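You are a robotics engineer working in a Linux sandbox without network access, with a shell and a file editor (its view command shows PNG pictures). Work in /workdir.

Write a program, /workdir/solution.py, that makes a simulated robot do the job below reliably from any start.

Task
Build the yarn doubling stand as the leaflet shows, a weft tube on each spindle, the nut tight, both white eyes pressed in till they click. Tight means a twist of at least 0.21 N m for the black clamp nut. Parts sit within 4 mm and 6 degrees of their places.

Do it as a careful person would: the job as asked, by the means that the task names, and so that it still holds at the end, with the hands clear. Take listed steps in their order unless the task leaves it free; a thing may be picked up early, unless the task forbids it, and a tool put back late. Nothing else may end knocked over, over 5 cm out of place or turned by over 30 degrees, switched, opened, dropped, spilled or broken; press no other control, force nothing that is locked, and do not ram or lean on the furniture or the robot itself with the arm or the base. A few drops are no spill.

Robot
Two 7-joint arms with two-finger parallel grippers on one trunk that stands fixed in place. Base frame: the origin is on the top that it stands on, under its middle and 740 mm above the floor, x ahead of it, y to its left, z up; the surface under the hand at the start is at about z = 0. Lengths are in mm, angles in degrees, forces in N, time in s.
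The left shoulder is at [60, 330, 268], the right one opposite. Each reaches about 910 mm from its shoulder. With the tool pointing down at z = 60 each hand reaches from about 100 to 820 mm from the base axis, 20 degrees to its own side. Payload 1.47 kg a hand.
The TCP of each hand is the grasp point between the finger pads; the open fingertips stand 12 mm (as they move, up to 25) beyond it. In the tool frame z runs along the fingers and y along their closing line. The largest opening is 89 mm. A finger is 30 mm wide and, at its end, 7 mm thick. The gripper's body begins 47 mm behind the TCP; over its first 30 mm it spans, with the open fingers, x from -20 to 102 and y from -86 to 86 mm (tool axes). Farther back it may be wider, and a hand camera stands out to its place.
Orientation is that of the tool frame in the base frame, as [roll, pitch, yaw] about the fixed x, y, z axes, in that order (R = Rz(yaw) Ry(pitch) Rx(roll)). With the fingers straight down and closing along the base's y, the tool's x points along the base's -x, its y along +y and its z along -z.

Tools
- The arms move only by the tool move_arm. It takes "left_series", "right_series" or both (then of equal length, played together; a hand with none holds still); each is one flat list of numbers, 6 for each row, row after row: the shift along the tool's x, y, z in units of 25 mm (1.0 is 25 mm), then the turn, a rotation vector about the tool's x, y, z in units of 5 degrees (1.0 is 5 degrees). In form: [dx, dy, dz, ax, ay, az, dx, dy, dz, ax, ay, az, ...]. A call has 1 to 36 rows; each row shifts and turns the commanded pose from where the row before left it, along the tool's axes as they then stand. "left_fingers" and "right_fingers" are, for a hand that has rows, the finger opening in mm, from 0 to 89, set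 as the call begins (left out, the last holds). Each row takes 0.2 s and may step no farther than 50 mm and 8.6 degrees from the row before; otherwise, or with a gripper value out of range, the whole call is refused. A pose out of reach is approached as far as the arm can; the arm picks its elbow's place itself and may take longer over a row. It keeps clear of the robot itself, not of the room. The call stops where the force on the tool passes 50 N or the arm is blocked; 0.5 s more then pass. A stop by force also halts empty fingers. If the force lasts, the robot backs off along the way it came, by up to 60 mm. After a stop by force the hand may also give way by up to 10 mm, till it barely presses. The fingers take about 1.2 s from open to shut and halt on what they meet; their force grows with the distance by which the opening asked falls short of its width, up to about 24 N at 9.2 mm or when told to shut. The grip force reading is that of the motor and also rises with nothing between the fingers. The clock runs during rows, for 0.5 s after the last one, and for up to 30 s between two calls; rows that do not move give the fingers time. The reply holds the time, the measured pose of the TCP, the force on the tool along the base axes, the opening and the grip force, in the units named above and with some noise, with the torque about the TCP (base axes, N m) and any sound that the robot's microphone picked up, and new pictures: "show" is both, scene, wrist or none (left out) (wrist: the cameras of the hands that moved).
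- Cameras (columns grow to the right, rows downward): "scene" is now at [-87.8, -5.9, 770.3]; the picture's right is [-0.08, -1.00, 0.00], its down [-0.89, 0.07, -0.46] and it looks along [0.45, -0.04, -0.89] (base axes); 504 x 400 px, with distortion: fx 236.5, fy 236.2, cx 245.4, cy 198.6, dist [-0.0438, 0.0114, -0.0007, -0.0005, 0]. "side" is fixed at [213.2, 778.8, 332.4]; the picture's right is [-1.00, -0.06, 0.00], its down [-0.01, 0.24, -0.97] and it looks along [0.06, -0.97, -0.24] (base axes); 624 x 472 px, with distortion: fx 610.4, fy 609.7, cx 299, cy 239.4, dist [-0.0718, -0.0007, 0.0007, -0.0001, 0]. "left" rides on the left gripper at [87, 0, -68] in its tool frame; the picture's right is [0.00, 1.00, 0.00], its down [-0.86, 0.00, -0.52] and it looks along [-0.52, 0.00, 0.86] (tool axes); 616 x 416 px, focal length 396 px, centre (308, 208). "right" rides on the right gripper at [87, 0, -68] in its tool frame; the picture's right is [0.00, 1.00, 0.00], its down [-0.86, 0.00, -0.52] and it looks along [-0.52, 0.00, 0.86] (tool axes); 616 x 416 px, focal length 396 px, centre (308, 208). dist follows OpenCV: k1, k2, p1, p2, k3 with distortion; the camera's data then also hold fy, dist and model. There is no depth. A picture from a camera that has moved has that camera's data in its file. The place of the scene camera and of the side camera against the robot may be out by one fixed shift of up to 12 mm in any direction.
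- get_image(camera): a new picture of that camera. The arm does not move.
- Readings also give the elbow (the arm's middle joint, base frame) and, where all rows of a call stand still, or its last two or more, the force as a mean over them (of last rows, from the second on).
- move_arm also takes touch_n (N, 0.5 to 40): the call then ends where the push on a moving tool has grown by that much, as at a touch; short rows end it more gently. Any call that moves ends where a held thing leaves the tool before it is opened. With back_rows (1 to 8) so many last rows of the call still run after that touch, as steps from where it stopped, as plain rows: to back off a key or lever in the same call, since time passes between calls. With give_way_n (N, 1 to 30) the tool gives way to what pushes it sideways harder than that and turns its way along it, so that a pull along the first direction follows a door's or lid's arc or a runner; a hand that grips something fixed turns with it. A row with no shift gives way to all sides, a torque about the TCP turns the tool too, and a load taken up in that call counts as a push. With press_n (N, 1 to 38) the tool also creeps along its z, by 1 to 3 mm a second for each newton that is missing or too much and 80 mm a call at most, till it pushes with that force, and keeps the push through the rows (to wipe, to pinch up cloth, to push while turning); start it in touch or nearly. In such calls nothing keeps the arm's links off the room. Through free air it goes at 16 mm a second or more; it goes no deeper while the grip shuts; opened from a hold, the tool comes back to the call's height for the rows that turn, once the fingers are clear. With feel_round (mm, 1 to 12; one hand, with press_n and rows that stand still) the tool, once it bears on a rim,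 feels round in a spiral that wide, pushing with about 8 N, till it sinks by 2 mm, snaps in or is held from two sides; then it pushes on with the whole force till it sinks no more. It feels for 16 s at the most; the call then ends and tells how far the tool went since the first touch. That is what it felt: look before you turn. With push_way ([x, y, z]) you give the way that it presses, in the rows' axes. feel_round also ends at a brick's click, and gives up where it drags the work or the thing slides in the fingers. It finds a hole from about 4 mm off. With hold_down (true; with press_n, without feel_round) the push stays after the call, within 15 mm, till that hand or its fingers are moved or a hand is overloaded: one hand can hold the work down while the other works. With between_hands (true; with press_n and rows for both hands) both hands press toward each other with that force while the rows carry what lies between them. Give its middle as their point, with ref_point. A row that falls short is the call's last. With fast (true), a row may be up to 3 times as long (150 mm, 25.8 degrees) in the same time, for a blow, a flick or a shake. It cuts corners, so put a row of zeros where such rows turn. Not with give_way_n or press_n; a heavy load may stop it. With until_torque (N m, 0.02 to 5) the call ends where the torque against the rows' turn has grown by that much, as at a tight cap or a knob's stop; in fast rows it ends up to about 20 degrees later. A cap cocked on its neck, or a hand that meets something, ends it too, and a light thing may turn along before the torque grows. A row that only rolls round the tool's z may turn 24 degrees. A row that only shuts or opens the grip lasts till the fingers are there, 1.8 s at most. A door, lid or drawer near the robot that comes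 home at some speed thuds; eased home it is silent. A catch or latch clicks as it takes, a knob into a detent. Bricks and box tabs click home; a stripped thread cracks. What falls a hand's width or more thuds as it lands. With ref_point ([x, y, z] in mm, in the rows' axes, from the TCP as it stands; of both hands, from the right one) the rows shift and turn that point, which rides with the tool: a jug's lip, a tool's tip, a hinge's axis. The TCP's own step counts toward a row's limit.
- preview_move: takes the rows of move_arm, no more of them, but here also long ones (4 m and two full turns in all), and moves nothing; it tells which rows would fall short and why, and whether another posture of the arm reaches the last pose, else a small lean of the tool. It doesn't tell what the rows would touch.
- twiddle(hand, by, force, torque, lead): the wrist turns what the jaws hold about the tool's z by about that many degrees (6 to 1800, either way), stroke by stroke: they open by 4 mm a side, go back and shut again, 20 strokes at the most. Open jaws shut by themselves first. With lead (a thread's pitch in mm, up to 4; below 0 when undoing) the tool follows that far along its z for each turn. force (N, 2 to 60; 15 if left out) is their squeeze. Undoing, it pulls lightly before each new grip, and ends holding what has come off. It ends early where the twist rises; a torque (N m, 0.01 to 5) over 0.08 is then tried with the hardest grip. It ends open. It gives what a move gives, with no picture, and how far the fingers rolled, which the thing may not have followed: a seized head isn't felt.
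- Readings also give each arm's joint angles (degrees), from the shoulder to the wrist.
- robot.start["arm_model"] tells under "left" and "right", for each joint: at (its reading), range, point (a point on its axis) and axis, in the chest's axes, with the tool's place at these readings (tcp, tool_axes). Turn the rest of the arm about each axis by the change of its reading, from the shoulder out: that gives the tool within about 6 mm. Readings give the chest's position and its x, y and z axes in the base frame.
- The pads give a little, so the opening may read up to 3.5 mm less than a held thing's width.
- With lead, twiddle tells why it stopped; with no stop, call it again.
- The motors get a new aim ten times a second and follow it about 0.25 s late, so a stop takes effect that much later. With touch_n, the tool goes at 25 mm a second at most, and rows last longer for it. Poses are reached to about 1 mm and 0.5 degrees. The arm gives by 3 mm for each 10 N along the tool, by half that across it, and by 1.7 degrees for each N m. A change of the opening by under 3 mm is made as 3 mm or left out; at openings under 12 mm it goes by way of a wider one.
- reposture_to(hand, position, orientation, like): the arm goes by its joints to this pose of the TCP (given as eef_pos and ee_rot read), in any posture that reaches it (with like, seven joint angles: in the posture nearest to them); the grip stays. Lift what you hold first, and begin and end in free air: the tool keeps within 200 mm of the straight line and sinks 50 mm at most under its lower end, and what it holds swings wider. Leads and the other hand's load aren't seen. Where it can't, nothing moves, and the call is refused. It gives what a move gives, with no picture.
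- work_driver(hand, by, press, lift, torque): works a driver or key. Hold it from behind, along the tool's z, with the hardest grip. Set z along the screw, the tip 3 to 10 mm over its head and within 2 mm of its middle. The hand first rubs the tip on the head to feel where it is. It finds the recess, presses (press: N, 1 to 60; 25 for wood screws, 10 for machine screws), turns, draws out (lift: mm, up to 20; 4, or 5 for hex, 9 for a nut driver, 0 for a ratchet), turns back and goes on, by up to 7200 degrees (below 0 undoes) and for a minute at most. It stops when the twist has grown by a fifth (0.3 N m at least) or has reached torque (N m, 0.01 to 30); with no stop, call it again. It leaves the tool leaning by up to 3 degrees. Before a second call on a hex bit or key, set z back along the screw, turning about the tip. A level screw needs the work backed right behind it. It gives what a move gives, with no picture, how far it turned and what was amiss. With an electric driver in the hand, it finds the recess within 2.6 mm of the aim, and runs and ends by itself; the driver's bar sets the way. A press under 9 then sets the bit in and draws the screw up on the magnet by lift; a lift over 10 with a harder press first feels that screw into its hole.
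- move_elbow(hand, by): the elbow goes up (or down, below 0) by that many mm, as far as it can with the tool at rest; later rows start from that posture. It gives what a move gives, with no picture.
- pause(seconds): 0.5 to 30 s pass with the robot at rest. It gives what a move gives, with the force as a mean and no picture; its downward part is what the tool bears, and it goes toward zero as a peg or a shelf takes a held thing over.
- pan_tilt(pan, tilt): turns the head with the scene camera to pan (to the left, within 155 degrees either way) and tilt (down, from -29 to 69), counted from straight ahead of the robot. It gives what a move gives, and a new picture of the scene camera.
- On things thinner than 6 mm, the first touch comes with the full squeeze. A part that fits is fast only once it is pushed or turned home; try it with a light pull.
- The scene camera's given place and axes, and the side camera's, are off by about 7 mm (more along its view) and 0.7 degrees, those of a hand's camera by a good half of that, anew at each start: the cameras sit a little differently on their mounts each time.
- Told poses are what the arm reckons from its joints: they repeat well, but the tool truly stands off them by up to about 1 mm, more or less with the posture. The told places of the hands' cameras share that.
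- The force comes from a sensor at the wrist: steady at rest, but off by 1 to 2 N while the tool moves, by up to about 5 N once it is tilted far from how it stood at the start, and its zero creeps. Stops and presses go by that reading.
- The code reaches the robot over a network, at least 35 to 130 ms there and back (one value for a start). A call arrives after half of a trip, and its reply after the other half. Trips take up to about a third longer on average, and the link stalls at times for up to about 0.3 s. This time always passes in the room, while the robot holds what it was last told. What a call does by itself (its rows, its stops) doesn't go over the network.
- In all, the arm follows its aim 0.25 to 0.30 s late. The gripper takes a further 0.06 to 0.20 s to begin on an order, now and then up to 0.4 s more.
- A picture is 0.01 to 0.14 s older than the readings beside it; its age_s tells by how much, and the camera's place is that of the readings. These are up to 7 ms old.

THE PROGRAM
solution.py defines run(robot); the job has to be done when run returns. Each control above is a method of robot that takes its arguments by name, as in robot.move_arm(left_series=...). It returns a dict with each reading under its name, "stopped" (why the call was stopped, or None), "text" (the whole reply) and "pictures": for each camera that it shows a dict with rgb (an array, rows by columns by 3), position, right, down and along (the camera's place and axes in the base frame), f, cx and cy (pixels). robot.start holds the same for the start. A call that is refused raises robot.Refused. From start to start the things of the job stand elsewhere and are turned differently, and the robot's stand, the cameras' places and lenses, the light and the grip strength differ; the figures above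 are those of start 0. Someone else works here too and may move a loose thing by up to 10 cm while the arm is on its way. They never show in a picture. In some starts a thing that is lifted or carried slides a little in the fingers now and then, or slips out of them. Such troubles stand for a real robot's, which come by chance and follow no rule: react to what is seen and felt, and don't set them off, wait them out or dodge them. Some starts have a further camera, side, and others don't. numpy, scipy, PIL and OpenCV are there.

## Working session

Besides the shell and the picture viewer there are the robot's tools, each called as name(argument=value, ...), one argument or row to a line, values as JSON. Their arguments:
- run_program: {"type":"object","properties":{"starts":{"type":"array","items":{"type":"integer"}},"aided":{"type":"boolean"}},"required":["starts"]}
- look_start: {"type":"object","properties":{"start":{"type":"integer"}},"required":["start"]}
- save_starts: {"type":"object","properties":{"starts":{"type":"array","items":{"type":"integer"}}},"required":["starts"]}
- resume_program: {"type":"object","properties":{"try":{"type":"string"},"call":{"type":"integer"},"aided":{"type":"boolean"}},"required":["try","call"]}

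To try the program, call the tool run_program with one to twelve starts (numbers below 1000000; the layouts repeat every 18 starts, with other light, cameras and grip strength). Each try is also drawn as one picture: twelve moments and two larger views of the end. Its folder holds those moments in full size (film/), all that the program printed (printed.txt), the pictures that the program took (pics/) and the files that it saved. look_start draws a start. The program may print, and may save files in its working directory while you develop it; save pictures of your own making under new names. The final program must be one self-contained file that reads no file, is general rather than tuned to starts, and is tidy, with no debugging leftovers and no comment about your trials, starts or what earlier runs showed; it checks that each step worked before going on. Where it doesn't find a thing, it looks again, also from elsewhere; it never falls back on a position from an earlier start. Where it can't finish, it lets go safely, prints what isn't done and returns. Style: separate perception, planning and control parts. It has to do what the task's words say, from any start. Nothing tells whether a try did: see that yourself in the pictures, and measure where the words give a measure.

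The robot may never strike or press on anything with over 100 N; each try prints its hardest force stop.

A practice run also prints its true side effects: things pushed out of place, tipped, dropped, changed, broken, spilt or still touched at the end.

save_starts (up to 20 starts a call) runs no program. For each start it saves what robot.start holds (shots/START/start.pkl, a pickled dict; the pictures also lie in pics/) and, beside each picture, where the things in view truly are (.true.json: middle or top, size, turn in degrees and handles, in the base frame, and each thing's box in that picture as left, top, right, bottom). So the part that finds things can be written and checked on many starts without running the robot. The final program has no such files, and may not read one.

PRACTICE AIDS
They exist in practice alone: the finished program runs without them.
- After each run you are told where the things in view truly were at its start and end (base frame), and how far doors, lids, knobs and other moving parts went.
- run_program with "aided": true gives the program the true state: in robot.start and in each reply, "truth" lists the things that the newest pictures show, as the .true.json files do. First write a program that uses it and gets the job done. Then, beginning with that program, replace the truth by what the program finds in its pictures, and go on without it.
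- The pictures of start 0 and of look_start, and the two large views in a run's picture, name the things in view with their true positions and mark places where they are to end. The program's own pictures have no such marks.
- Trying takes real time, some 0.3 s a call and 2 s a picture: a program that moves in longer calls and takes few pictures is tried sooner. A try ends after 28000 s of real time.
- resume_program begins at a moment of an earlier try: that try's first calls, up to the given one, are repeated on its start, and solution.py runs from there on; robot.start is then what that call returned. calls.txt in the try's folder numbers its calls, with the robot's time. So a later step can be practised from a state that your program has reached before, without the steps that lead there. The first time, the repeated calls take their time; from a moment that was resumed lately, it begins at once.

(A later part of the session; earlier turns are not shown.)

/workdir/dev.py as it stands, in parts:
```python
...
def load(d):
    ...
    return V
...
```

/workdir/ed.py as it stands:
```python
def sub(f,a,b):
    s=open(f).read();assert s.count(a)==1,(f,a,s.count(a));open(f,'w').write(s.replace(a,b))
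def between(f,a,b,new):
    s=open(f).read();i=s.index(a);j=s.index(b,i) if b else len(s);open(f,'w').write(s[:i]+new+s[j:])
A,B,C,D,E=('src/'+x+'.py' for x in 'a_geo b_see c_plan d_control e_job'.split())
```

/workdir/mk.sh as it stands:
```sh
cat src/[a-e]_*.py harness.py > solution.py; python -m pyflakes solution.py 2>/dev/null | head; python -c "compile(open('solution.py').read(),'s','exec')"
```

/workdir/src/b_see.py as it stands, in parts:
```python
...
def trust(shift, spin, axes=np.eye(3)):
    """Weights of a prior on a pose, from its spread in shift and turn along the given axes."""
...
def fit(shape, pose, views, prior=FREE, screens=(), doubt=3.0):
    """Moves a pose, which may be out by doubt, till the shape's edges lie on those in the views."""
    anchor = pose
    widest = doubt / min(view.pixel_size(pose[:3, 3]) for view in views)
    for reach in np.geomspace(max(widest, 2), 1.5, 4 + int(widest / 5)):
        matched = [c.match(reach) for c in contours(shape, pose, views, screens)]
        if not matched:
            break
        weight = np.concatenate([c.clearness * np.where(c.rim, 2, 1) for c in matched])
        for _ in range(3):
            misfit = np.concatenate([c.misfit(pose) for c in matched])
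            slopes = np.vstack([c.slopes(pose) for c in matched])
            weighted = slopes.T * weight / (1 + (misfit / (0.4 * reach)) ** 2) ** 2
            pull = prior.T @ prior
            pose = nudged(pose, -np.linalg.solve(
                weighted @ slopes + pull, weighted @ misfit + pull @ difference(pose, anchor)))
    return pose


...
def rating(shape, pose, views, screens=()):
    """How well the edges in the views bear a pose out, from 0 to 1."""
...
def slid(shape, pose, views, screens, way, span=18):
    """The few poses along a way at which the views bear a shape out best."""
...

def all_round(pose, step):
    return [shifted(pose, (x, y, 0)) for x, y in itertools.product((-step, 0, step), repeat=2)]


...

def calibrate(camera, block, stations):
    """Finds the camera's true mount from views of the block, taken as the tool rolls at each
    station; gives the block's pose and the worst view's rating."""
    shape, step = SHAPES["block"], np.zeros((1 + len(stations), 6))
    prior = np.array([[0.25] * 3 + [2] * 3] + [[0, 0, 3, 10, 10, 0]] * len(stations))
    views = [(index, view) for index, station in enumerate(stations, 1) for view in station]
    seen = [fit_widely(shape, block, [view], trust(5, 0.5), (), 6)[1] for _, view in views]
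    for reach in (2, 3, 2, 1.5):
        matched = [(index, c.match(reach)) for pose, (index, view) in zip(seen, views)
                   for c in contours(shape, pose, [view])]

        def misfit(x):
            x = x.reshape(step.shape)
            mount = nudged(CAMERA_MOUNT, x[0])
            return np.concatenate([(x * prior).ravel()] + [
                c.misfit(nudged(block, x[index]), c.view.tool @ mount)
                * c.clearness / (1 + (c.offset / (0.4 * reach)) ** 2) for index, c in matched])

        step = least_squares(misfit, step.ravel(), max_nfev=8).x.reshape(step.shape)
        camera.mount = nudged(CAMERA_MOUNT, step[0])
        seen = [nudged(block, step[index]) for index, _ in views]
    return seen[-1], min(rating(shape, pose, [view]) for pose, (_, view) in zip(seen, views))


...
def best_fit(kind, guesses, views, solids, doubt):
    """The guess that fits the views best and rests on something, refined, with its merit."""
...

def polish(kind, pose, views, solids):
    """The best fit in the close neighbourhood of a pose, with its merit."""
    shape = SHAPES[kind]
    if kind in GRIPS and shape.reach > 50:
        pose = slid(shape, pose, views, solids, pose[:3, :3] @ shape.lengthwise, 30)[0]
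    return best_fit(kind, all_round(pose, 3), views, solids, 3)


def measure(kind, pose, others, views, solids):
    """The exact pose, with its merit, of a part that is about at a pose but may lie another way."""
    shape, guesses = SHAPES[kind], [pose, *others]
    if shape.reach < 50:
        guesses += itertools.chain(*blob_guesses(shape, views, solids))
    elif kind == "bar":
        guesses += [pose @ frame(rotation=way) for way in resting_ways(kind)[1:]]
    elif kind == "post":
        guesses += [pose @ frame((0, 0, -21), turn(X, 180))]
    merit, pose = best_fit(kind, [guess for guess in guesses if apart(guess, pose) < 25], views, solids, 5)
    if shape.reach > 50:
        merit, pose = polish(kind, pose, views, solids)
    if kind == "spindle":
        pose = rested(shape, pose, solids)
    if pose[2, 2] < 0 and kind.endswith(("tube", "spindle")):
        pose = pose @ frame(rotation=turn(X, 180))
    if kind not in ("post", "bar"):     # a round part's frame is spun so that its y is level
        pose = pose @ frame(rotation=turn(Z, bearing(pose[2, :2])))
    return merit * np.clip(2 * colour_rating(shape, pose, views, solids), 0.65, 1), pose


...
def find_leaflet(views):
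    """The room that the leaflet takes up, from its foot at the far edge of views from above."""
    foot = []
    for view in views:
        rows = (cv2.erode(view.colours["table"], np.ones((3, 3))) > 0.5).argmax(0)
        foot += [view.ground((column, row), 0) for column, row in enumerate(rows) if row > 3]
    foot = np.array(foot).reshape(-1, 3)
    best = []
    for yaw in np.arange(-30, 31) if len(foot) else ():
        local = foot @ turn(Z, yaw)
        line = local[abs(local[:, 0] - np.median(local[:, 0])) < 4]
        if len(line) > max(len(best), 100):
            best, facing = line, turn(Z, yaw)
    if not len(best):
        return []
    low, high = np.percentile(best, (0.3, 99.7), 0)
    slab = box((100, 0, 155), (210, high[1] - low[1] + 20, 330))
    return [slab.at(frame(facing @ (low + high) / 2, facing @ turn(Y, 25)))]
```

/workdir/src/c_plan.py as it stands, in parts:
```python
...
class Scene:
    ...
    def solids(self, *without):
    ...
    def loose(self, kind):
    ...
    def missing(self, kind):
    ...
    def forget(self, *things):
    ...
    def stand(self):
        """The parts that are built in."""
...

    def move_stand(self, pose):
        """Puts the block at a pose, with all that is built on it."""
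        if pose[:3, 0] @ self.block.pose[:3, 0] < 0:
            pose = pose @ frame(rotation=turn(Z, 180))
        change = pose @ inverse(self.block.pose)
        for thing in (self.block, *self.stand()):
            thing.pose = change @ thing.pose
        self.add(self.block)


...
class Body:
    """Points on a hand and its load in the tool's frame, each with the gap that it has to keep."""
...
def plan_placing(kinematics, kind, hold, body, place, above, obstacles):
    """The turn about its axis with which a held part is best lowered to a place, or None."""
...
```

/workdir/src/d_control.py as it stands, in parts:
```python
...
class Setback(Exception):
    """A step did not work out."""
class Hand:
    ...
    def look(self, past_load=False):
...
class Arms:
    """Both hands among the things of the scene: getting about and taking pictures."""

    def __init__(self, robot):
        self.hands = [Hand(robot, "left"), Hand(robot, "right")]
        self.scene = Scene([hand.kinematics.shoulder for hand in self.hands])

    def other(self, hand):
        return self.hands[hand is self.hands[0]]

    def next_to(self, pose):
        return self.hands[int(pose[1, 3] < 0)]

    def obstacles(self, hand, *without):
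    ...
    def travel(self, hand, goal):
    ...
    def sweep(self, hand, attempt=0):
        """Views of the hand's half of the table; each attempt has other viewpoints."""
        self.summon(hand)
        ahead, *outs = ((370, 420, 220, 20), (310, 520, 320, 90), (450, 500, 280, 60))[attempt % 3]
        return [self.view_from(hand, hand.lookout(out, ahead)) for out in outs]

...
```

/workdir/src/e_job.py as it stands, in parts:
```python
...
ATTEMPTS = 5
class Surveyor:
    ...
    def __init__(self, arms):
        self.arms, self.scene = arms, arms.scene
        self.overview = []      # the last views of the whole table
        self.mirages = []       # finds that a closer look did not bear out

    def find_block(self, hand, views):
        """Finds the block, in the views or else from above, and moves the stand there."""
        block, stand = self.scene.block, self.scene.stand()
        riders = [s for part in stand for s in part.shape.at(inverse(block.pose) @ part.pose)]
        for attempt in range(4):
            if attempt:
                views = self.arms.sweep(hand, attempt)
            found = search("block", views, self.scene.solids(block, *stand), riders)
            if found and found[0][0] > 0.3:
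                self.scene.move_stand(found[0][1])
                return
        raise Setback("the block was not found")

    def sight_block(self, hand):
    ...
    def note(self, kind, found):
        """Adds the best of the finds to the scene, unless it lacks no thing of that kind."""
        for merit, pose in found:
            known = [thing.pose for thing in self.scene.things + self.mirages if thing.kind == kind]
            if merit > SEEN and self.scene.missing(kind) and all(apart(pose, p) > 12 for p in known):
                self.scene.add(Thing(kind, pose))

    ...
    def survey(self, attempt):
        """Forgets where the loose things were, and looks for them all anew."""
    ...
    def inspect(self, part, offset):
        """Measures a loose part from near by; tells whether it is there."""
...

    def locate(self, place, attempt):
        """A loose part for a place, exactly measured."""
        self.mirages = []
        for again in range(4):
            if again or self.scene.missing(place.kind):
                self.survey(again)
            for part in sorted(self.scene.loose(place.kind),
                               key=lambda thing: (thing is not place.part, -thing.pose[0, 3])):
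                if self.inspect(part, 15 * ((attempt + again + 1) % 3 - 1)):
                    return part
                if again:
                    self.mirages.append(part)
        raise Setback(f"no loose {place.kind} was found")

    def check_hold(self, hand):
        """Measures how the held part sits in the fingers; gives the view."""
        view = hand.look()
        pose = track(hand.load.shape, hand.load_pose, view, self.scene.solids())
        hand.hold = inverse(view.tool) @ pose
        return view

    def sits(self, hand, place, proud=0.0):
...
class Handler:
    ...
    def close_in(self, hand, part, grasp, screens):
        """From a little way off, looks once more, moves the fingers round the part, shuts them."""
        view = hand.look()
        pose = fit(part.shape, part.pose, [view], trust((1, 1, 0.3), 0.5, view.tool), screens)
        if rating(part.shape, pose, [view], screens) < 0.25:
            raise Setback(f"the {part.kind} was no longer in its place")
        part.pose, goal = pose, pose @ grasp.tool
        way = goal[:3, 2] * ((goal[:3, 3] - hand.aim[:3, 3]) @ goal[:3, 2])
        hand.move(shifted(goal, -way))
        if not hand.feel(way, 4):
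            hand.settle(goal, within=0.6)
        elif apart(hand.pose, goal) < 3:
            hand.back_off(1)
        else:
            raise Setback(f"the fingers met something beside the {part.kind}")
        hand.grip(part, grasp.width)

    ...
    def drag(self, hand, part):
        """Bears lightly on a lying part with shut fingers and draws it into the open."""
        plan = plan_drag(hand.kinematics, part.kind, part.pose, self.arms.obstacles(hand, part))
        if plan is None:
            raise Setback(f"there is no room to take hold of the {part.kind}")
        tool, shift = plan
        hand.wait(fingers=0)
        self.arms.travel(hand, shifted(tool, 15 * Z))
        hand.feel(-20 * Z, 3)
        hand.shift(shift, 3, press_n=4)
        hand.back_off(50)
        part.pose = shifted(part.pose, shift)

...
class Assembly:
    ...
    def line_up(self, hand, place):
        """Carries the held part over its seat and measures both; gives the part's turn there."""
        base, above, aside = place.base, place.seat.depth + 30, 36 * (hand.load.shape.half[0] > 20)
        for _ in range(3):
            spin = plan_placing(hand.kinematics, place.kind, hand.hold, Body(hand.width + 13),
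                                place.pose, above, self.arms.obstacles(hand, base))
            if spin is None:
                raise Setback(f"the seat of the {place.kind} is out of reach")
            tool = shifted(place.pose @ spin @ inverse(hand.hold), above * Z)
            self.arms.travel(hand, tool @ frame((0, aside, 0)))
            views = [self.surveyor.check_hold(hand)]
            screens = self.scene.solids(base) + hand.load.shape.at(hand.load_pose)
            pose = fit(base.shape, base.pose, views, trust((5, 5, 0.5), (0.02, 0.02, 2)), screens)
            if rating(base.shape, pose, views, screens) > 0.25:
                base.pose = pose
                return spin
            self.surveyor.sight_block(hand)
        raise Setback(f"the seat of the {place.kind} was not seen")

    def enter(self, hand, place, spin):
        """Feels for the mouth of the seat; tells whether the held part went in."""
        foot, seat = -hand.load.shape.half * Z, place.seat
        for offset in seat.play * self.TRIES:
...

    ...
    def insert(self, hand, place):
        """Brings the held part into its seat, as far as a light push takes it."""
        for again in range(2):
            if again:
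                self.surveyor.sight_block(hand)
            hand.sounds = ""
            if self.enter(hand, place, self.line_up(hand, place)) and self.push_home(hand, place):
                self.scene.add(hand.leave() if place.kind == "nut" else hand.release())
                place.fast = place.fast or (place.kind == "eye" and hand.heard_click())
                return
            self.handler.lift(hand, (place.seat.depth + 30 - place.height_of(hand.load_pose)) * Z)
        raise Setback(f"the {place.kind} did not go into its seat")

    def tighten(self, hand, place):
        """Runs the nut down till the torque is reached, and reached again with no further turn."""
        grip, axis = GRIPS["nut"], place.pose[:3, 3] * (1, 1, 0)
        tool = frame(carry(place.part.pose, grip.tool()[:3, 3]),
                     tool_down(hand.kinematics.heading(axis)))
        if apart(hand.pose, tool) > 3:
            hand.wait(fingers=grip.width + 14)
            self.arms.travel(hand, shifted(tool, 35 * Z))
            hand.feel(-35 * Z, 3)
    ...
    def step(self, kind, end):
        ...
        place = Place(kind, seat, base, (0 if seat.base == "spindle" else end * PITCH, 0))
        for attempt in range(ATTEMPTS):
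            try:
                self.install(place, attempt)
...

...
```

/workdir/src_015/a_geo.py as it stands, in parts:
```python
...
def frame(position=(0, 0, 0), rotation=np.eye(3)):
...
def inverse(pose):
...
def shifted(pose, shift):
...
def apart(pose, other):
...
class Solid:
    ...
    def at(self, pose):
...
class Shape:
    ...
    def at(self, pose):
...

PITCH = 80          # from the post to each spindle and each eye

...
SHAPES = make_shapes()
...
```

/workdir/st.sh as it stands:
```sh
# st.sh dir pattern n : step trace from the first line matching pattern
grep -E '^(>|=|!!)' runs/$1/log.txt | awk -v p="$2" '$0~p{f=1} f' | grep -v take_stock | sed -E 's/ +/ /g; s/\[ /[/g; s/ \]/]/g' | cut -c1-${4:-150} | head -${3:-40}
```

run_program(
  starts=[62,63,64,66,67,70],
  aided=true,
)

```text
start 62: the program ran to its end; ended at 1658 s after 728 calls; force stops 0; side effects: none; picture: runs/019_start62/film.png
truly, at the start (base frame, mm): dark oak block middle [334.0, 7.0, 17.0], turned -119.0 degrees; steel spindle middle [375.0, 349.0, 68.0], turned -68.0 degrees; orange weft tube middle [306.0, 351.0, 44.0], turned -147.0 degrees; steel spindle middle [406.0, 275.0, 68.0], turned -68.0 degrees; purple weft tube middle [443.0, 325.0, 41.0], turned -162.0 degrees; square post middle [442.0, -320.0, 109.0], turned -88.0 degrees; guide bar middle [238.0, -275.0, 12.0], turned -93.0 degrees; black clamp nut middle [344.0, -211.0, 14.0], turned 44.0 degrees; white thread eye middle [346.0, -343.0, 16.0], turned 87.0 degrees; white thread eye middle [400.0, -349.0, 16.0], turned -51.0 degrees; weft board middle [349.0, 295.0, 14.0], turned -68.0 degrees; doubling stand leaflet middle [611.0, 14.0, 133.0], turned -90.0 degrees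; fittings board middle [365.0, -283.0, 13.0], turned -88.0 degrees
truly, at the end (base frame, mm): dark oak block middle [334.0, 7.0, 17.0], turned -119.0 degrees; steel spindle middle [295.0, -63.0, 72.0], turned -104.0 degrees; orange weft tube middle [372.0, 76.0, 72.0], turned 136.0 degrees; steel spindle middle [373.0, 76.0, 72.0], turned 18.0 degrees; purple weft tube middle [295.0, -61.0, 72.0], turned 165.0 degrees; square post middle [334.0, 7.0, 113.0], turned -29.0 degrees; guide bar middle [334.0, 7.0, 195.0], turned -119.0 degrees; black clamp nut middle [334.0, 7.0, 210.0], turned 38.0 degrees; white thread eye middle [295.0, -63.0, 203.0], turned 120.0 degrees; white thread eye middle [373.0, 77.0, 203.0], turned -15.0 degrees; weft board middle [349.0, 295.0, 14.0], turned -68.0 degrees; blue towel middle [290.0, 566.0, 26.0], its own corners [[234.0, 480.0, 9.0], [267.0, 535.0, 1.0], [325.0, 650.0, 1.0], [230.0, 530.0, 14.0]], 16% lying open; fittings board middle [365.0, -283.0, 13.0], turned -88.0 degrees
Setback: dropped spindle.
Setback: dropped orange tube.
Setback: the seat of the bar was not seen.
Setback: dropped nut.
The stand is built.

start 63: the program ran to its end; ended at 1458 s after 594 calls; force stops 0; side effects: none; picture: runs/019_start63/film.png
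truly, at the start (base frame, mm): dark oak block middle [309.0, 21.0, 17.0], turned 45.0 degrees; steel spindle middle [385.0, 320.0, 68.0], turned -90.0 degrees; orange weft tube middle [441.0, 212.0, 41.0], turned -58.0 degrees; steel spindle middle [385.0, 240.0, 68.0], turned -90.0 degrees; purple weft tube middle [378.0, 378.0, 42.0], turned 119.0 degrees; square post middle [435.0, -320.0, 109.0], turned -90.0 degrees; guide bar middle [360.0, -225.0, 14.0], turned 0.0 degrees; black clamp nut middle [340.0, -175.0, 8.0], turned 70.0 degrees; white thread eye middle [338.0, -267.0, 16.0], turned -109.0 degrees; white thread eye middle [367.0, -347.0, 16.0], turned -62.0 degrees; weft board middle [340.0, 280.0, 14.0], turned -90.0 degrees; doubling stand leaflet middle [607.0, 5.0, 133.0], turned -92.0 degrees; fittings board middle [360.0, -280.0, 13.0], turned -90.0 degrees; blue towel middle [290.0, 566.0, 26.0], its own corners [[234.0, 480.0, 9.0], [267.0, 535.0, 1.0], [325.0, 650.0, 1.0], [230.0, 530.0, 14.0]], 16% lying open
truly, at the end (base frame, mm): dark oak block middle [309.0, 21.0, 17.0], turned 45.0 degrees; steel spindle middle [252.0, -36.0, 72.0], turned -120.0 degrees; orange weft tube middle [363.0, 79.0, 72.0], turned -41.0 degrees; steel spindle middle [365.0, 77.0, 72.0], turned -90.0 degrees; purple weft tube middle [251.0, -35.0, 72.0], turned 82.0 degrees; square post middle [309.0, 21.0, 113.0], turned -45.0 degrees; guide bar middle [308.0, 21.0, 195.0], turned 45.0 degrees; black clamp nut middle [309.0, 21.0, 210.0], turned -16.0 degrees; white thread eye middle [252.0, -36.0, 203.0], turned -87.0 degrees; white thread eye middle [365.0, 77.0, 203.0], turned -10.0 degrees; blue towel middle [290.0, 566.0, 26.0], its own corners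 [[234.0, 480.0, 9.0], [267.0, 535.0, 1.0], [325.0, 650.0, 1.0], [230.0, 530.0, 14.0]], 16% lying open; fittings board middle [360.0, -280.0, 13.0], turned -90.0 degrees; weft board middle [340.0, 280.0, 14.0], turned -90.0 degrees
Setback: dropped purple tube.
Setback: dropped post.
Setback: dropped bar.
Setback: the bar slipped out of the fingers.
Setback: dropped nut.
Setback: dropped eye.
The stand is built.

start 64: the program ran to its end; ended at 1771 s after 740 calls; force stops 0; side effects: none; picture: runs/019_start64/film.png
truly, at the start (base frame, mm): dark oak block middle [237.0, 78.0, 17.0], turned 36.0 degrees; steel spindle middle [340.0, 367.0, 68.0], turned -96.0 degrees; orange weft tube middle [232.0, 408.0, 44.0], turned -131.0 degrees; steel spindle middle [331.0, 287.0, 68.0], turned -96.0 degrees; purple weft tube middle [321.0, 425.0, 42.0], turned 91.0 degrees; square post middle [385.0, -270.0, 109.0], turned -90.0 degrees; guide bar middle [310.0, -175.0, 14.0], turned 0.0 degrees; black clamp nut middle [205.0, -242.0, 14.0], turned -49.0 degrees; white thread eye middle [266.0, -119.0, 10.0], turned -179.0 degrees; white thread eye middle [306.0, -221.0, 16.0], turned 9.0 degrees; doubling stand leaflet middle [554.0, -55.0, 133.0], turned -89.0 degrees; blue towel middle [240.0, 616.0, 26.0], its own corners [[184.0, 530.0, 9.0], [217.0, 585.0, 1.0], [275.0, 700.0, 1.0], [180.0, 580.0, 14.0]], 16% lying open; weft board middle [291.0, 332.0, 14.0], turned -96.0 degrees
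truly, at the end (base frame, mm): dark oak block middle [237.0, 78.0, 17.0], turned 36.0 degrees; steel spindle middle [302.0, 126.0, 72.0], turned -28.0 degrees; orange weft tube middle [303.0, 126.0, 72.0], turned -129.0 degrees; steel spindle middle [173.0, 32.0, 72.0], turned -128.0 degrees; purple weft tube middle [173.0, 33.0, 72.0], turned 0.0 degrees; square post middle [237.0, 78.0, 113.0], turned -54.0 degrees; guide bar middle [238.0, 78.0, 195.0], turned -143.0 degrees; black clamp nut middle [477.0, -288.0, 13.0], turned -120.0 degrees; white thread eye middle [266.0, -119.0, 10.0], turned -179.0 degrees; white thread eye middle [306.0, -221.0, 16.0], turned 9.0 degrees; weft board middle [291.0, 332.0, 14.0], turned -96.0 degrees; fittings board middle [310.0, -230.0, 13.0], turned -90.0 degrees; blue towel middle [240.0, 616.0, 26.0], its own corners [[184.0, 530.0, 9.0], [217.0, 585.0, 1.0], [275.0, 700.0, 1.0], [180.0, 580.0, 14.0]], 16% lying open
Setback: dropped spindle.
Setback: dropped spindle.
Setback: dropped orange tube.
Setback: dropped bar.
Setback: the bar slipped out of the fingers.
Setback: dropped nut.
Setback: there is no room to take hold of the nut.
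Setback: there is no room to take hold of the nut.
Stopped, as the nut could not be fitted. Not done: nut, eye, eye.

start 66: the program ran to its end; ended at 337 s after 116 calls; force stops 0; side effects: none; picture: runs/019_start66/film.png
truly, at the start (base frame, mm): dark oak block middle [322.0, -44.0, 17.0], turned -17.0 degrees; steel spindle middle [396.0, 255.0, 68.0], turned -92.0 degrees; orange weft tube middle [446.0, 132.0, 41.0], turned -94.0 degrees; steel spindle middle [393.0, 175.0, 68.0], turned -92.0 degrees; purple weft tube middle [268.0, 169.0, 44.0], turned -17.0 degrees; square post middle [435.0, -370.0, 109.0], turned -90.0 degrees; guide bar middle [332.0, -223.0, 8.0], turned 2.0 degrees; black clamp nut middle [387.0, -397.0, 14.0], turned -117.0 degrees; white thread eye middle [302.0, -298.0, 16.0], turned 135.0 degrees; white thread eye middle [168.0, -403.0, 10.0], turned 26.0 degrees; doubling stand leaflet middle [617.0, -68.0, 133.0], turned -90.0 degrees; weft board middle [349.0, 217.0, 14.0], turned -92.0 degrees; fittings board middle [360.0, -330.0, 13.0], turned -90.0 degrees
truly, at the end (base frame, mm): dark oak block middle [322.0, -44.0, 17.0], turned -17.0 degrees; steel spindle middle [385.0, 158.0, 32.0], turned -171.0 degrees; orange weft tube middle [446.0, 132.0, 41.0], turned -94.0 degrees; steel spindle middle [393.0, 175.0, 68.0], turned -92.0 degrees; purple weft tube middle [268.0, 169.0, 44.0], turned -17.0 degrees; square post middle [435.0, -370.0, 109.0], turned -90.0 degrees; guide bar middle [332.0, -223.0, 8.0], turned 2.0 degrees; black clamp nut middle [387.0, -397.0, 14.0], turned -117.0 degrees; white thread eye middle [302.0, -298.0, 16.0], turned 135.0 degrees; white thread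 eye middle [168.0, -403.0, 10.0], turned 26.0 degrees; blue towel middle [290.0, 516.0, 26.0], its own corners [[234.0, 430.0, 9.0], [267.0, 485.0, 1.0], [325.0, 600.0, 1.0], [230.0, 480.0, 14.0]], 16% lying open; fittings board middle [360.0, -330.0, 13.0], turned -90.0 degrees; weft board middle [349.0, 217.0, 14.0], turned -92.0 degrees
Setback: dropped spindle.
Setback: there is no room to take hold of the spindle.
Setback: there is no room to take hold of the spindle.
Stopped, as the spindle could not be fitted. Not done: spindle, spindle, purple tube, orange tube, post, bar, nut, eye, eye.

start 67: the program ran to its end; ended at 1249 s after 539 calls; force stops 0; side effects: none; picture: runs/019_start67/film.png
truly, at the start (base frame, mm): dark oak block middle [355.0, -57.0, 17.0], turned 8.0 degrees; steel spindle middle [398.0, 306.0, 68.0], turned -78.0 degrees; orange weft tube middle [251.0, 323.0, 42.0], turned 147.0 degrees; steel spindle middle [414.0, 227.0, 68.0], turned -78.0 degrees; purple weft tube middle [349.0, 284.0, 44.0], turned -119.0 degrees; square post middle [435.0, -370.0, 109.0], turned -90.0 degrees; guide bar middle [360.0, -275.0, 14.0], turned 0.0 degrees; black clamp nut middle [411.0, -220.0, 8.0], turned 76.0 degrees; white thread eye middle [250.0, -329.0, 16.0], turned -7.0 degrees; white thread eye middle [331.0, -224.0, 10.0], turned 2.0 degrees; doubling stand leaflet middle [613.0, -81.0, 133.0], turned -91.0 degrees; weft board middle [362.0, 257.0, 14.0], turned -78.0 degrees; fittings board middle [360.0, -330.0, 13.0], turned -90.0 degrees
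truly, at the end (base frame, mm): dark oak block middle [355.0, -57.0, 17.0], turned 8.0 degrees; steel spindle middle [434.0, -46.0, 72.0], turned -90.0 degrees; orange weft tube middle [433.0, -46.0, 72.0], turned 113.0 degrees; steel spindle middle [276.0, -69.0, 72.0], turned -112.0 degrees; purple weft tube middle [276.0, -70.0, 72.0], turned -158.0 degrees; square post middle [355.0, -57.0, 113.0], turned -82.0 degrees; guide bar middle [355.0, -57.0, 195.0], turned 9.0 degrees; black clamp nut middle [355.0, -57.0, 210.0], turned -111.0 degrees; white thread eye middle [275.0, -69.0, 203.0], turned 47.0 degrees; white thread eye middle [434.0, -45.0, 203.0], turned 16.0 degrees; blue towel middle [290.0, 516.0, 26.0], its own corners [[234.0, 430.0, 9.0], [267.0, 485.0, 1.0], [325.0, 600.0, 1.0], [230.0, 480.0, 14.0]], 16% lying open; fittings board middle [360.0, -330.0, 13.0], turned -90.0 degrees; weft board middle [362.0, 257.0, 14.0], turned -78.0 degrees
Setback: dropped spindle.
Setback: dropped nut.
The stand is built.

start 70: the program ran to its end; ended at 1840 s after 757 calls; force stops 0; side effects: none; picture: runs/019_start70/film.png
truly, at the start (base frame, mm): dark oak block middle [273.0, -30.0, 17.0], turned 146.0 degrees; steel spindle middle [340.0, 280.0, 68.0], turned -98.0 degrees; orange weft tube middle [298.0, 319.0, 44.0], turned 83.0 degrees; steel spindle middle [329.0, 201.0, 68.0], turned -98.0 degrees; purple weft tube middle [190.0, 219.0, 42.0], turned 81.0 degrees; square post middle [385.0, -370.0, 109.0], turned -90.0 degrees; guide bar middle [257.0, -307.0, 14.0], turned 2.0 degrees; black clamp nut middle [336.0, -385.0, 14.0], turned -73.0 degrees; white thread eye middle [329.0, -231.0, 10.0],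 turned -4.0 degrees; white thread eye middle [240.0, -392.0, 18.0], turned -90.0 degrees; doubling stand leaflet middle [558.0, -59.0, 133.0], turned -91.0 degrees; fittings board middle [310.0, -330.0, 13.0], turned -90.0 degrees; weft board middle [290.0, 247.0, 14.0], turned -98.0 degrees
truly, at the end (base frame, mm): dark oak block middle [273.0, -30.0, 17.0], turned 146.0 degrees; steel spindle middle [339.0, -75.0, 72.0], turned -110.0 degrees; orange weft tube middle [207.0, 15.0, 72.0], turned -171.0 degrees; steel spindle middle [207.0, 15.0, 72.0], turned -109.0 degrees; purple weft tube middle [340.0, -74.0, 72.0], turned -29.0 degrees; square post middle [273.0, -30.0, 113.0], turned 146.0 degrees; guide bar middle [274.0, -30.0, 195.0], turned 146.0 degrees; black clamp nut middle [273.0, -30.0, 210.0], turned -66.0 degrees; white thread eye middle [207.0, 14.0, 203.0], turned 169.0 degrees; white thread eye middle [340.0, -74.0, 203.0], turned -6.0 degrees; fittings board middle [310.0, -330.0, 13.0], turned -90.0 degrees; blue towel middle [240.0, 516.0, 26.0], its own corners [[184.0, 430.0, 9.0], [217.0, 485.0, 1.0], [275.0, 600.0, 1.0], [180.0, 480.0, 14.0]], 16% lying open; weft board middle [290.0, 247.0, 14.0], turned -98.0 degrees
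Setback: dropped purple tube.
Setback: dropped orange tube.
Setback: dropped post.
Setback: dropped bar.
Setback: dropped eye.
The stand is built.
```

```bash
cd /workdir; sh st.sh 019_start62 'install.*bar' 22 | grep -v -E 'sight|choose'; sh st.sh 019_start64 'DROP nut' 30 | grep -E 'inspect|SETB'; sh st.sh 019_start66 'DROP' 30 | grep -E 'DROP|inspect|SETB'; python hs.py '019*' | cut -c1-260
```

```text
> install #424 bar 0
= inspect #428 v118 True r0.85 bar [238.1 -275.2 12.] tilt 10.3 err [0.1 -0.2 -0.] tilt 10
= close_in #440 v119 r0.96 F lean 32 open 14 bar [238.4 -275.4 12.2] tilt 10.3 err [0.4 -0.4 0.2] tilt 11
= check_hold #441 v120 [8.6 0. 19.8] [-30.4 -0.4] r0.84 w28.1 err [0. -0.1 0.1] tilt 11
= check_hold #443 v121 [8.5 0. 19.8] [-30.3 -0.5] r0.85 w28.1 err [0.1 0.2 0.3] tilt 11
= check_hold #445 v122 [9.8 0.2 21.3] [-30.4 0.5] r0.58 w28.1 err [0.5 0.9 0.2] tilt 1
= find_block #449 v124 block [334. 6.4 17.] tilt 0.0 err [-0. -0.6 0.] tilt 0 yaw 60.9
= check_hold #451 v125 [9.6 -0.2 22.3] [-30.4 1.8] r0.70 w28.1 err [-0.1 1.2 1.] tilt 0
= find_block #455 v127 block [333.7 6.2 17.] tilt 0.0 err [-0.3 -0.8 0.] tilt 0 yaw 60.8
= check_hold #457 v128 [9.6 -0.3 22.5] [-30.4 1.9] r0.73 w28.1 err [0.4 1.2 0.8] tilt 2
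= find_block #461 v130 block [333.9 6.2 17.] tilt 0.0 err [-0.1 -0.8 0.] tilt 0 yaw 60.8
!! SETBACK #461 line_up the seat of the bar was not seen
> let_go #461
> put_down #463
> install #469 bar 1
= find_block #479 v134 block [333.8 7.1 17.] tilt 0.0 err [-0.2 0.1 0.] tilt 0 yaw 60.7
= sits #484 v136 False r0.15 [42.8 -452.5 -186.7 -0. -0. -59.6] bar [376.4 -445.5 9.1] tilt 0.1 err [0.4 0.5 1.1] tilt 0
!! SETBACK #671 line_up dropped nut
= inspect #714 v214 True r0.62 nut [477.2 -288.6 13.1] tilt 90.1 err [0.2 -0.6 0.1] tilt 90
!! SETBACK #715 drag there is no room to take hold of the nut
= inspect #739 v222 True r0.59 nut [477.2 -289.2 13.3] tilt 89.8 err [0.2 -1.2 0.3] tilt 90
!! SETBACK #740 drag there is no room to take hold of the nut
!! DROP spindle [397. 21.1 267.8]
!! SETBACK #65 line_up dropped spindle
= inspect #98 v38 True r0.61 spindle [518.3 -135.9 22.8] tilt 89.9 err [133.3 -293.9 -9.2] tilt 90
!! SETBACK #99 drag there is no room to take hold of the spindle
= inspect #115 v46 True r0.45 spindle [521.9 -165.8 13.4] tilt 88.4 err [136.9 -323.8 -18.6] tilt 90
!! SETBACK #116 drag there is no room to take hold of the spindle
019_start62 spi:2looks; spiv52 jump[0.0, -0.4, 4.4, 0.0, -0.2] r0.74; spiv53 err[-0.0, 4.0, 1.4] r0.71; spiv55 err[-2.8, 1.2, -1.5] r0.7; spiv56 err[-2.4, 1.7, -0.8] r0.67; spiv57 err[-2.1, 2.5, -0.8] r0.56; spiv58 err[-2.1, 1.9, -0.7] r0.55; spi:10looks; barv
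019_start63 barv126 jump[-0.1, 0.2, -1.2, 0.9, 0.0] r0.71; nutv132 r0.29
019_start64 spi:2looks; posv119 jump[0.2, -0.1, -1.5, 1.0, 0.0] r0.88; barv186 jump[-0.5, 0.1, 5.6, -0.2, 0.0] r0.91
019_start66 
019_start67 orav52 err[0.3, 0.2, -2.4] r0.66; orav56 jump[-1.1, 0.0, -2.5, -0.3, 0.1] r0.61; bar:3looks; nutv84 r0.37; eye:9looks
019_start70 posv125 jump[0.3, 0.0, 1.8, 0.5, 0.0] r0.94
```

```bash
cd /workdir; python sv.py 3 019_start62:122 019_start64:214,212 019_start66:38,31,32; sh st.sh 019_start62 'hand_over' 22 | grep -E 'hold|line_up|enter|close' | cut -c1-120;  sh st.sh 019_start67 'install.*eye' 22 | grep -E 'hold|line_up|enter|close'| cut -c1-120
```

```text
= check_hold #159 v53 [-4.3 0.1 29.1] [-56.3 0.2] r0.71 w8.1 err [-0. 4. 1.4] tilt 33
= close_in #169 v54 r0.42 F lean 0 open 14 spindle [390. 0.5 377.1] tilt 31.5 err [-1. 3.5 1.1] tilt 33
= check_hold #174 v55 [-1.9 -0.1 58.8] [0.3 0.2] r0.70 w8.1 err [-2.8 1.2 -1.5] tilt 32
= check_hold #177 v56 [-1.8 0. 58.8] [0.2 0.1] r0.67 w8.1 err [-2.4 1.7 -0.8] tilt 1
= line_up #177 v56 r0.92 block [333.9 6.3 17.] tilt 0.0 err [-0.1 -0.7 -0.] tilt 0
= check_hold #184 v57 [-1.7 0. 58.8] [0.1 0.] r0.56 w8.1 err [-2.1 2.5 -0.8] tilt 1
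= check_hold #191 v58 [-1.7 0. 58.8] [0.1 0.1] r0.55 w8.1 err [-2.1 1.9 -0.7] tilt 1
= check_hold #197 v59 [-1.6 -0. 58.8] [0.2 0.1] r0.55 w8.1 err [-1.6 1.7 -0.8] tilt 0
= check_hold #206 v60 [-1.3 0. 59.] [-0.2 0.] r0.59 w8.1 err [-1.6 1.7 -0.9] tilt 0
= check_hold #213 v61 [-1. 0. 59.1] [-0.5 0.] r0.64 w8.1 err [-1.4 1.4 -1.7] tilt 0
= check_hold #220 v62 [-0.9 0. 59.] [-0.6 0.1] r0.64 w8.1 err [-0.7 1.8 -0.7] tilt 1
= check_hold #229 v63 [-1. 0. 59.] [-0.4 0.] r0.66 w8.1 err [-1.2 0.8 -1.7] tilt 1
= check_hold #238 v64 [-0.6 0. 59.2] [-1. 0.1] r0.71 w8.1 err [-0.8 0.4 -1.9] tilt 1
= check_hold #245 v65 [-1. 0. 58.9] [-0.3 0.1] r0.67 w8.1 err [-1.2 1. -1.2] tilt 1
= check_hold #252 v66 [-1. 0. 58.9] [-0.2 0.] r0.65 w8.1 err [-0.8 1.2 -1.2] tilt 1
= enter #253 v66 True [-0.3 0.2 14.3] F[-0.5 0. -0.3]
= check_hold #255 v67 [-1. 0.1 58.8] [0.4 0.] r0.63 w8.1 err [-0.5 0.7 -1.1] tilt 2
= close_in #373 v110 r0.82 F lean 0 open 14 eye [331.6 -223.2 10.7] tilt 0.6 err [0.6 0.8 0.7] tilt 0
= check_hold #374 v111 [-0.5 -0.3 26.1] [-0.6 0.3] r0.80 w20.4 err [0.4 1. 0.7] tilt 0
= check_hold #376 v112 [-0.6 -0.3 26.1] [-0.5 0.6] r0.86 w20.4 err [0.4 0.8 0.7] tilt 0
= check_hold #378 v113 [-0.6 -0.2 26.1] [-0.5 0.6] r0.78 w20.4 err [-0.1 1.1 0.5] tilt 0
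= line_up #378 v113 r0.30 bar [354.5 -58.2 194.9] tilt 0.3 err [0.5 -0.2 -0.1] tilt 0
= check_hold #385 v114 [-0.5 -0.3 26.1] [-0.6 0.6] r0.81 w20.4 err [0.4 1.3 1.3] tilt 0
= check_hold #394 v115 [-0.5 -0.3 26.1] [-0.7 0.7] r0.81 w20.4 err [0. 0.6 0.3] tilt 0
= check_hold #403 v116 [-0.5 -0.3 26.] [-0.7 0.7] r0.81 w20.4 err [0.5 0.9 0.8] tilt 0
= check_hold #412 v117 [-0.4 -0.3 26.] [-0.7 0.7] r0.80 w20.4 err [0.7 0.4 0.3] tilt 0
= check_hold #421 v118 [-0.4 -0.3 26.] [-0.7 0.8] r0.80 w20.4 err [0.1 0.5 0.3] tilt 1
= check_hold #430 v119 [-0.4 -0.3 26.] [-0.7 0.8] r0.81 w20.4 err [0.7 0.8 0.5] tilt 1
= check_hold #439 v120 [-0.4 -0.3 26.] [-0.7 0.7] r0.80 w20.4 err [0. 1.3 0.5] tilt 0
= check_hold #448 v121 [-0.4 -0.3 25.9] [-0.7 0.8] r0.80 w20.4 err [0.5 0.6 1.2] tilt 0
= check_hold #457 v122 [-0.4 -0.3 25.9] [-0.7 0.8] r0.81 w20.4 err [0.8 0.8 0.8] tilt 0
= enter #458 v122 True [0.8 2.1 2.9] F[0.3 -0.2 0.7]
= check_hold #460 v123 [-0.3 -0.3 25.9] [-0.7 0.6] r0.83 w20.4 err [0.7 1. 0.8] tilt 0
```

View /workdir/pics/a.png

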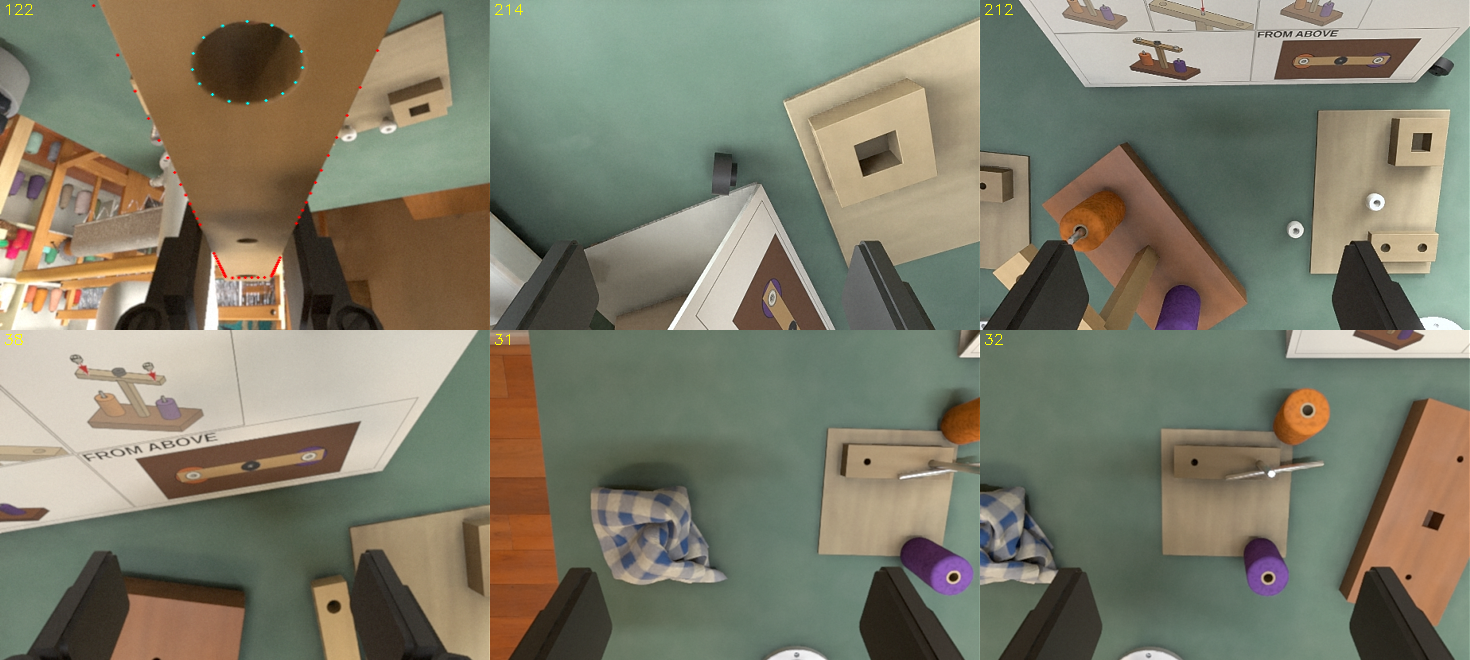

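```bash
cd /workdir; python sv.py 3 019_start67:113,114 019_start62:52; cat t10.py; grep -h 'line_up #' runs/01[3-9]*/log.txt | awk '{print $6,$5}' | sort | awk '{a[$1]=a[$1]" "substr($2,3)} END{for(k in a)print k,a[k]}' | cut -c1-200
```

```text
# t10.py dir:kind[:n] : search in the first n surveys of a run
exec(open('dev.py').read())
for a in sys.argv[1:]:
    d,k,*n=a.split(':');R,get=run_views(d);I=[i for i,r in enumerate(R) if r['tag']=='survey']
    for j in (map(int,n[0].split(',')) if n else (0,)):
        V=[get(i) for i in I[6*j:6*j+6]];sc=run_scene(d,V[-1].rec['call'],True);sc.forget(*sc.loose(k));t0=time.time()
        tr={tuple(t['centre']):t['tilt'] for v in V for t in v.rec['truth'] if KIND.get(t['name'])==k}
        r=search(k,V,sc.solids())
        print(d[-3:],k,I[6*j],tr,*['%.2f(c%.2f) %s t%.0f'%(m,colour_share(SHAPES[k],P,V,sc.solids()),P[:3,3].round(),angle_between(P[:3,2],Z)) for m,P in r[:3]],'%.0fs'%(time.time()-t0),flush=True)
spindle  .40 .45 .47 .48 .49 .50 .51 .51 .51 .52 .52 .56 .57 .58 .59 .59 .60 .63 .63 .64 .64 .65 .66 .68 .68 .73 .73 .74 .75 .77 .78 .78 .79 .83 .85 .86 .87 .87
block  .86 .86 .87 .87 .88 .88 .88 .89 .89 .89 .89 .89 .89 .89 .90 .90 .90 .90 .91 .91 .91 .92 .92 .92 .92 .92 .93 .93 .93 .93 .94 .94 .94 .94 .94 .94 .94 .94 .94 .94 .94 .94 .94 .95 .95 .95 .95 .95 .
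post  .56 .59 .65 .68 .69 .70 .73 .74 .74 .76 .76 .77 .78 .80 .80 .80 .81
bar  .30 .67 .68 .71 .72 .73 .76 .76 .77 .78 .79 .80 .80 .80 .81 .82 .82 .83 .83 .85 .85 .85 .86 .86 .86 .86 .87 .87 .87 .87 .88 .88 .88 .88 .88 .89 .89 .91 .91 .93
```

View /workdir/pics/a.png

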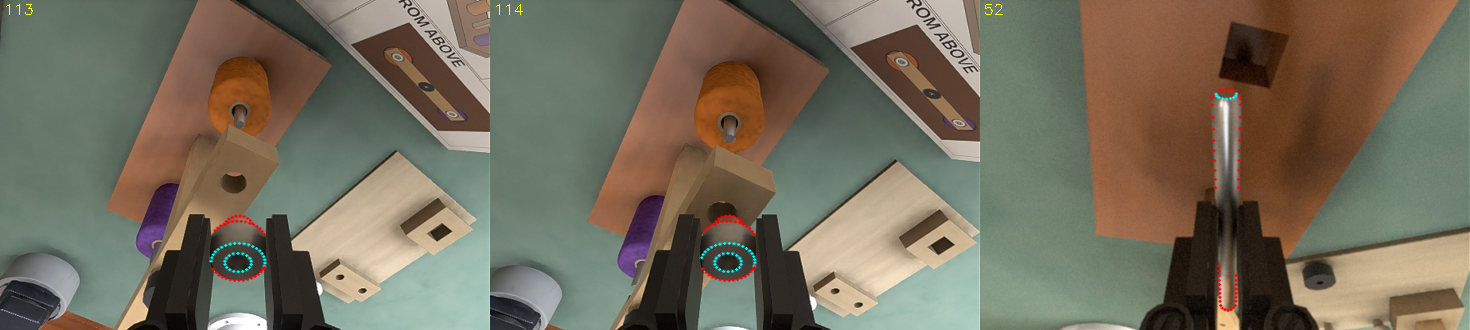

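```bash
cd /workdir; python - <<'E'
exec(open('ed.py').read())
between(B,'def all_round(','def calibrate(','''def all_round(pose, step, axes=np.eye(3)):
    return [shifted(pose, axes[:3, :2] @ by) for by in itertools.product((-step, 0, step), repeat=2)]


def fit_widely(shape, pose, views, prior, screens, doubt, axes=np.eye(3)):
    """The best of fits that begin all round a pose, with its rating."""
    fits = [fit(shape, guess, views, prior, screens, doubt) for guess in all_round(pose, doubt, axes)]
    return max(((rating(shape, p, views, screens), p) for p in fits),
               key=lambda item: item[0] - 0.02 * apart(item[1], pose) / doubt)


''')
between(B,'def polish(','def measure(','''def polish(kind, pose, views, solids):
    """The best fit close to a pose, with its merit; edges that run on past a rod's ends lower that."""
    shape = SHAPES[kind]
    if kind not in RODS:
        return best_fit(kind, all_round(pose, 3), views, solids, 3)
    pose = slid(shape, pose, views, solids, pose[:3, :3] @ shape.lengthwise, 30)[0]
    merit, pose = best_fit(kind, all_round(pose, 3), views, solids, 3)
    beyond = max(rating(shape, pose @ frame(way * shape.half * shape.lengthwise), views, solids)
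                 for way in (-2, 2))
    return merit - max(0, beyond - 0.25), pose


''')
sub(A,'PITCH = 80 ','RODS = ("spindle", "post", "bar")\nPITCH = 80 ')
sub(B,'high[1] - low[1] + 20, 330','high[1] - low[1] + 10, 330')
sub(C,'''        change = pose @ inverse(self.block.pose)
        for thing in (self.block, *self.stand()):
            thing.pose = change @ thing.pose
''','''        if max(apart(pose @ frame(end), self.block.pose @ frame(end))
               for end in (PITCH * X, -PITCH * X)) > doubt:
            change = pose @ inverse(self.block.pose)
            for thing in (self.block, *self.stand()):
                thing.pose = change @ thing.pose
''')
sub(C,'''    def move_stand(self, pose):
        """Puts the block at a pose, with all that is built on it."""''','''    def move_stand(self, pose, doubt=0.0):
        """Puts the block at a pose, with all that is built on it, unless it is there within doubt."""''')
sub(E,'self.scene.move_stand(found[0][1])','self.scene.move_stand(found[0][1], doubt=2.5)')
between(E,'''        view = hand.look()
        pose = fit(part.shape, part.pose, [view]''','''            raise Setback(f"the {part.kind} was no longer''','''        view = hand.look()
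        prior = trust((1, 1, 0.3), 0.5, view.tool)
        merit, pose = fit_widely(part.shape, part.pose, [view], prior, screens, 3, view.tool)
        if merit < 0.3:
''')
between(E,'''        for _ in range(3):
            spin = plan_placing(hand.kinematics, place.kind''','    def enter(','''        for again in range(2):
            if again:
                self.surveyor.sight_block(hand)
            spin = plan_placing(hand.kinematics, place.kind, hand.hold, Body(hand.width + 13),
                                place.pose, above, self.arms.obstacles(hand, base))
            if spin is None:
                raise Setback(f"the seat of the {place.kind} is out of reach")
            tool = shifted(place.pose @ spin @ inverse(hand.hold), above * Z)
            self.arms.travel(hand, tool @ frame((0, aside, 0)))
            views = [self.surveyor.check_hold(hand)]
            screens = self.scene.solids(base) + hand.load.shape.at(hand.load_pose)
            prior = trust((5, 5, 0.5), (0.02, 0.02, 2))
            merit, pose = fit_widely(base.shape, base.pose, views, prior, screens, 3)
            if merit > 0.35:
                base.pose = pose
                break
        return spin

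''')
sub(E,'''        """Carries the held part over its seat and measures both; gives the part's turn there."""''','''        """Carries the held part over its seat and measures both, or else the block under them;
        gives the part's turn there."""''')
between(E,'    def locate(','    def check_hold','''    def locate(self, place, attempt):
        """A loose part for a place, exactly measured."""
        for again in range(4):
            if again or self.scene.missing(place.kind):
                self.survey(attempt + again)
            for part in sorted(self.scene.loose(place.kind),
                               key=lambda thing: (thing is not place.part, -thing.pose[0, 3])):
                if self.inspect(part, 15 * ((attempt + again + 1) % 3 - 1)):
                    return part
                if again:
                    self.pass_over(part)
        self.passed_over = []
        raise Setback(f"no loose {place.kind} was found")

    def pass_over(self, part):
        """Leaves a find out of the next surveys, till they find nothing better."""
        self.scene.forget(part)
        self.passed_over.append(part)

''')
sub(E,'self.mirages = []       # finds that a closer look did not bear out','self.passed_over = []   # finds that a closer look did not bear out, or that no hand can take')
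sub(E,'''known = [thing.pose for thing in self.scene.things + self.mirages if thing.kind == kind]''','''known = [t.pose for t in self.scene.things + self.passed_over if t.kind == kind]''')
sub(E,'''        if plan is None:
            raise Setback(f"there is no room to take hold''','''        if plan is None:
            self.surveyor.pass_over(part)
            raise Setback(f"there is no room to take hold''')
sub(E,'''        for attempt in range(ATTEMPTS):
''','''        self.surveyor.passed_over = []
        for attempt in range(ATTEMPTS):
''')
sub(D,'''((370, 420, 220, 20), (310, 520, 320, 90), (450, 500, 280, 60))[attempt % 3]''','''self.SWEEPS[attempt % len(self.SWEEPS)]''')
sub(D,'''getting about and taking pictures."""
''','''getting about and taking pictures."""

    # For each sweep over the table: how far ahead it runs, and how far out its viewpoints are.
    SWEEPS = ((370, 420, 220, 20), (360, 450, 240, 30), (310, 520, 320, 90), (450, 500, 280, 60))
''')
E
sh mk.sh; python t10.py 019_start66:spindle 019_start62:spindle 019_start64:spindle:0,1 > o1.txt & python t10.py 019_start67:spindle 016_start69:spindle 016_start62:spindle 015_start61:spindle; wait; cat o1.txt;  grep take_stock runs/019_start66/log.txt | cut -c1-300
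```

```text
t67 spindle 92 {(434.0, -46.0, 72.0): 0, (276.0, -69.0, 72.0): 0} 0.32(c0.86) [ 515. -232.   19.] t87 0.30(c0.87) [354. 539.  14.] t81 0.20(c0.75) [253. 513.   6.] t91 6s
t69 spindle 41 {(393.0, 38.0, 72.0): 0, (253.0, 194.0, 4.0): 90} 0.64(c0.82) [255. 194.   4.] t92 0.39(c0.86) [305. 523.   6.] t94 0.34(c0.93) [354. 592.  13.] t83 7s
t62 spindle 31 {(375.0, 349.0, 68.0): 0, (302.0, -24.0, 38.0): 90} 0.51(c0.58) [301. -23.  40.] t91 0.38(c0.87) [305. 521.   8.] t93 0.28(c0.99) [516. 161.  19.] t93 7s
t61 spindle 31 {(378.0, 277.0, 68.0): 0, (351.0, -70.0, 38.0): 90} 0.73(c0.69) [350. -70.  38.] t91 0.31(c0.93) [ 513. -197.   22.] t82 0.31(c0.91) [354. 542.   9.] t85 7s
t66 spindle 31 {(385.0, 158.0, 32.0): 90, (393.0, 175.0, 68.0): 0} 0.43(c0.95) [ 520. -159.   24.] t90 0.37(c0.61) [359. 543.   6.] t87 0.28(c0.62) [230. 491.  10.] t96 7s
t62 spindle 31 {(375.0, 349.0, 68.0): 0, (308.0, -37.0, 38.0): 90} 0.57(c0.63) [307. -36.  39.] t90 0.44(c0.80) [358. 592.  10.] t84 0.29(c0.87) [305. 522.   7.] t94 8s
t64 spindle 31 {(197.0, 226.0, 8.0): 94, (331.0, 287.0, 68.0): 0} 0.72(c0.83) [197. 227.   7.] t86 0.42(c0.87) [255. 575.   7.] t93 0.36(c0.84) [ 459. -201.   25.] t84 6s
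t64 spindle 62 {(291.0, 7.0, 27.0): 114, (173.0, 31.0, 72.0): 0} 0.40(c0.80) [290.   7.  26.] t65 0.34(c0.78) [237. 569.   5.] t93 6s
= take_stock #48 v19 []oran[446 133  41] purp[268 170  44] fitt[ 360 -332    0] weft[349 217   0] spin[393 176  68] spin[395 256  68] post[ 436 -370  109] bar[ 332 -224    6] nut[ 388 -398   14] eye[ 303 -299   17] eye[ 166 -406    9]
= take_stock #94 v36 []oran[446 133  40] purp[268 170  44] fitt[ 361 -332    0] weft[349 217   0] spin[393 176  68] post[ 436 -370  109] bar[ 332 -224    7] nut[ 387 -398   15] eye[ 303 -299   17] eye[ 167 -406   12] spin[ 520 -159   24]
```

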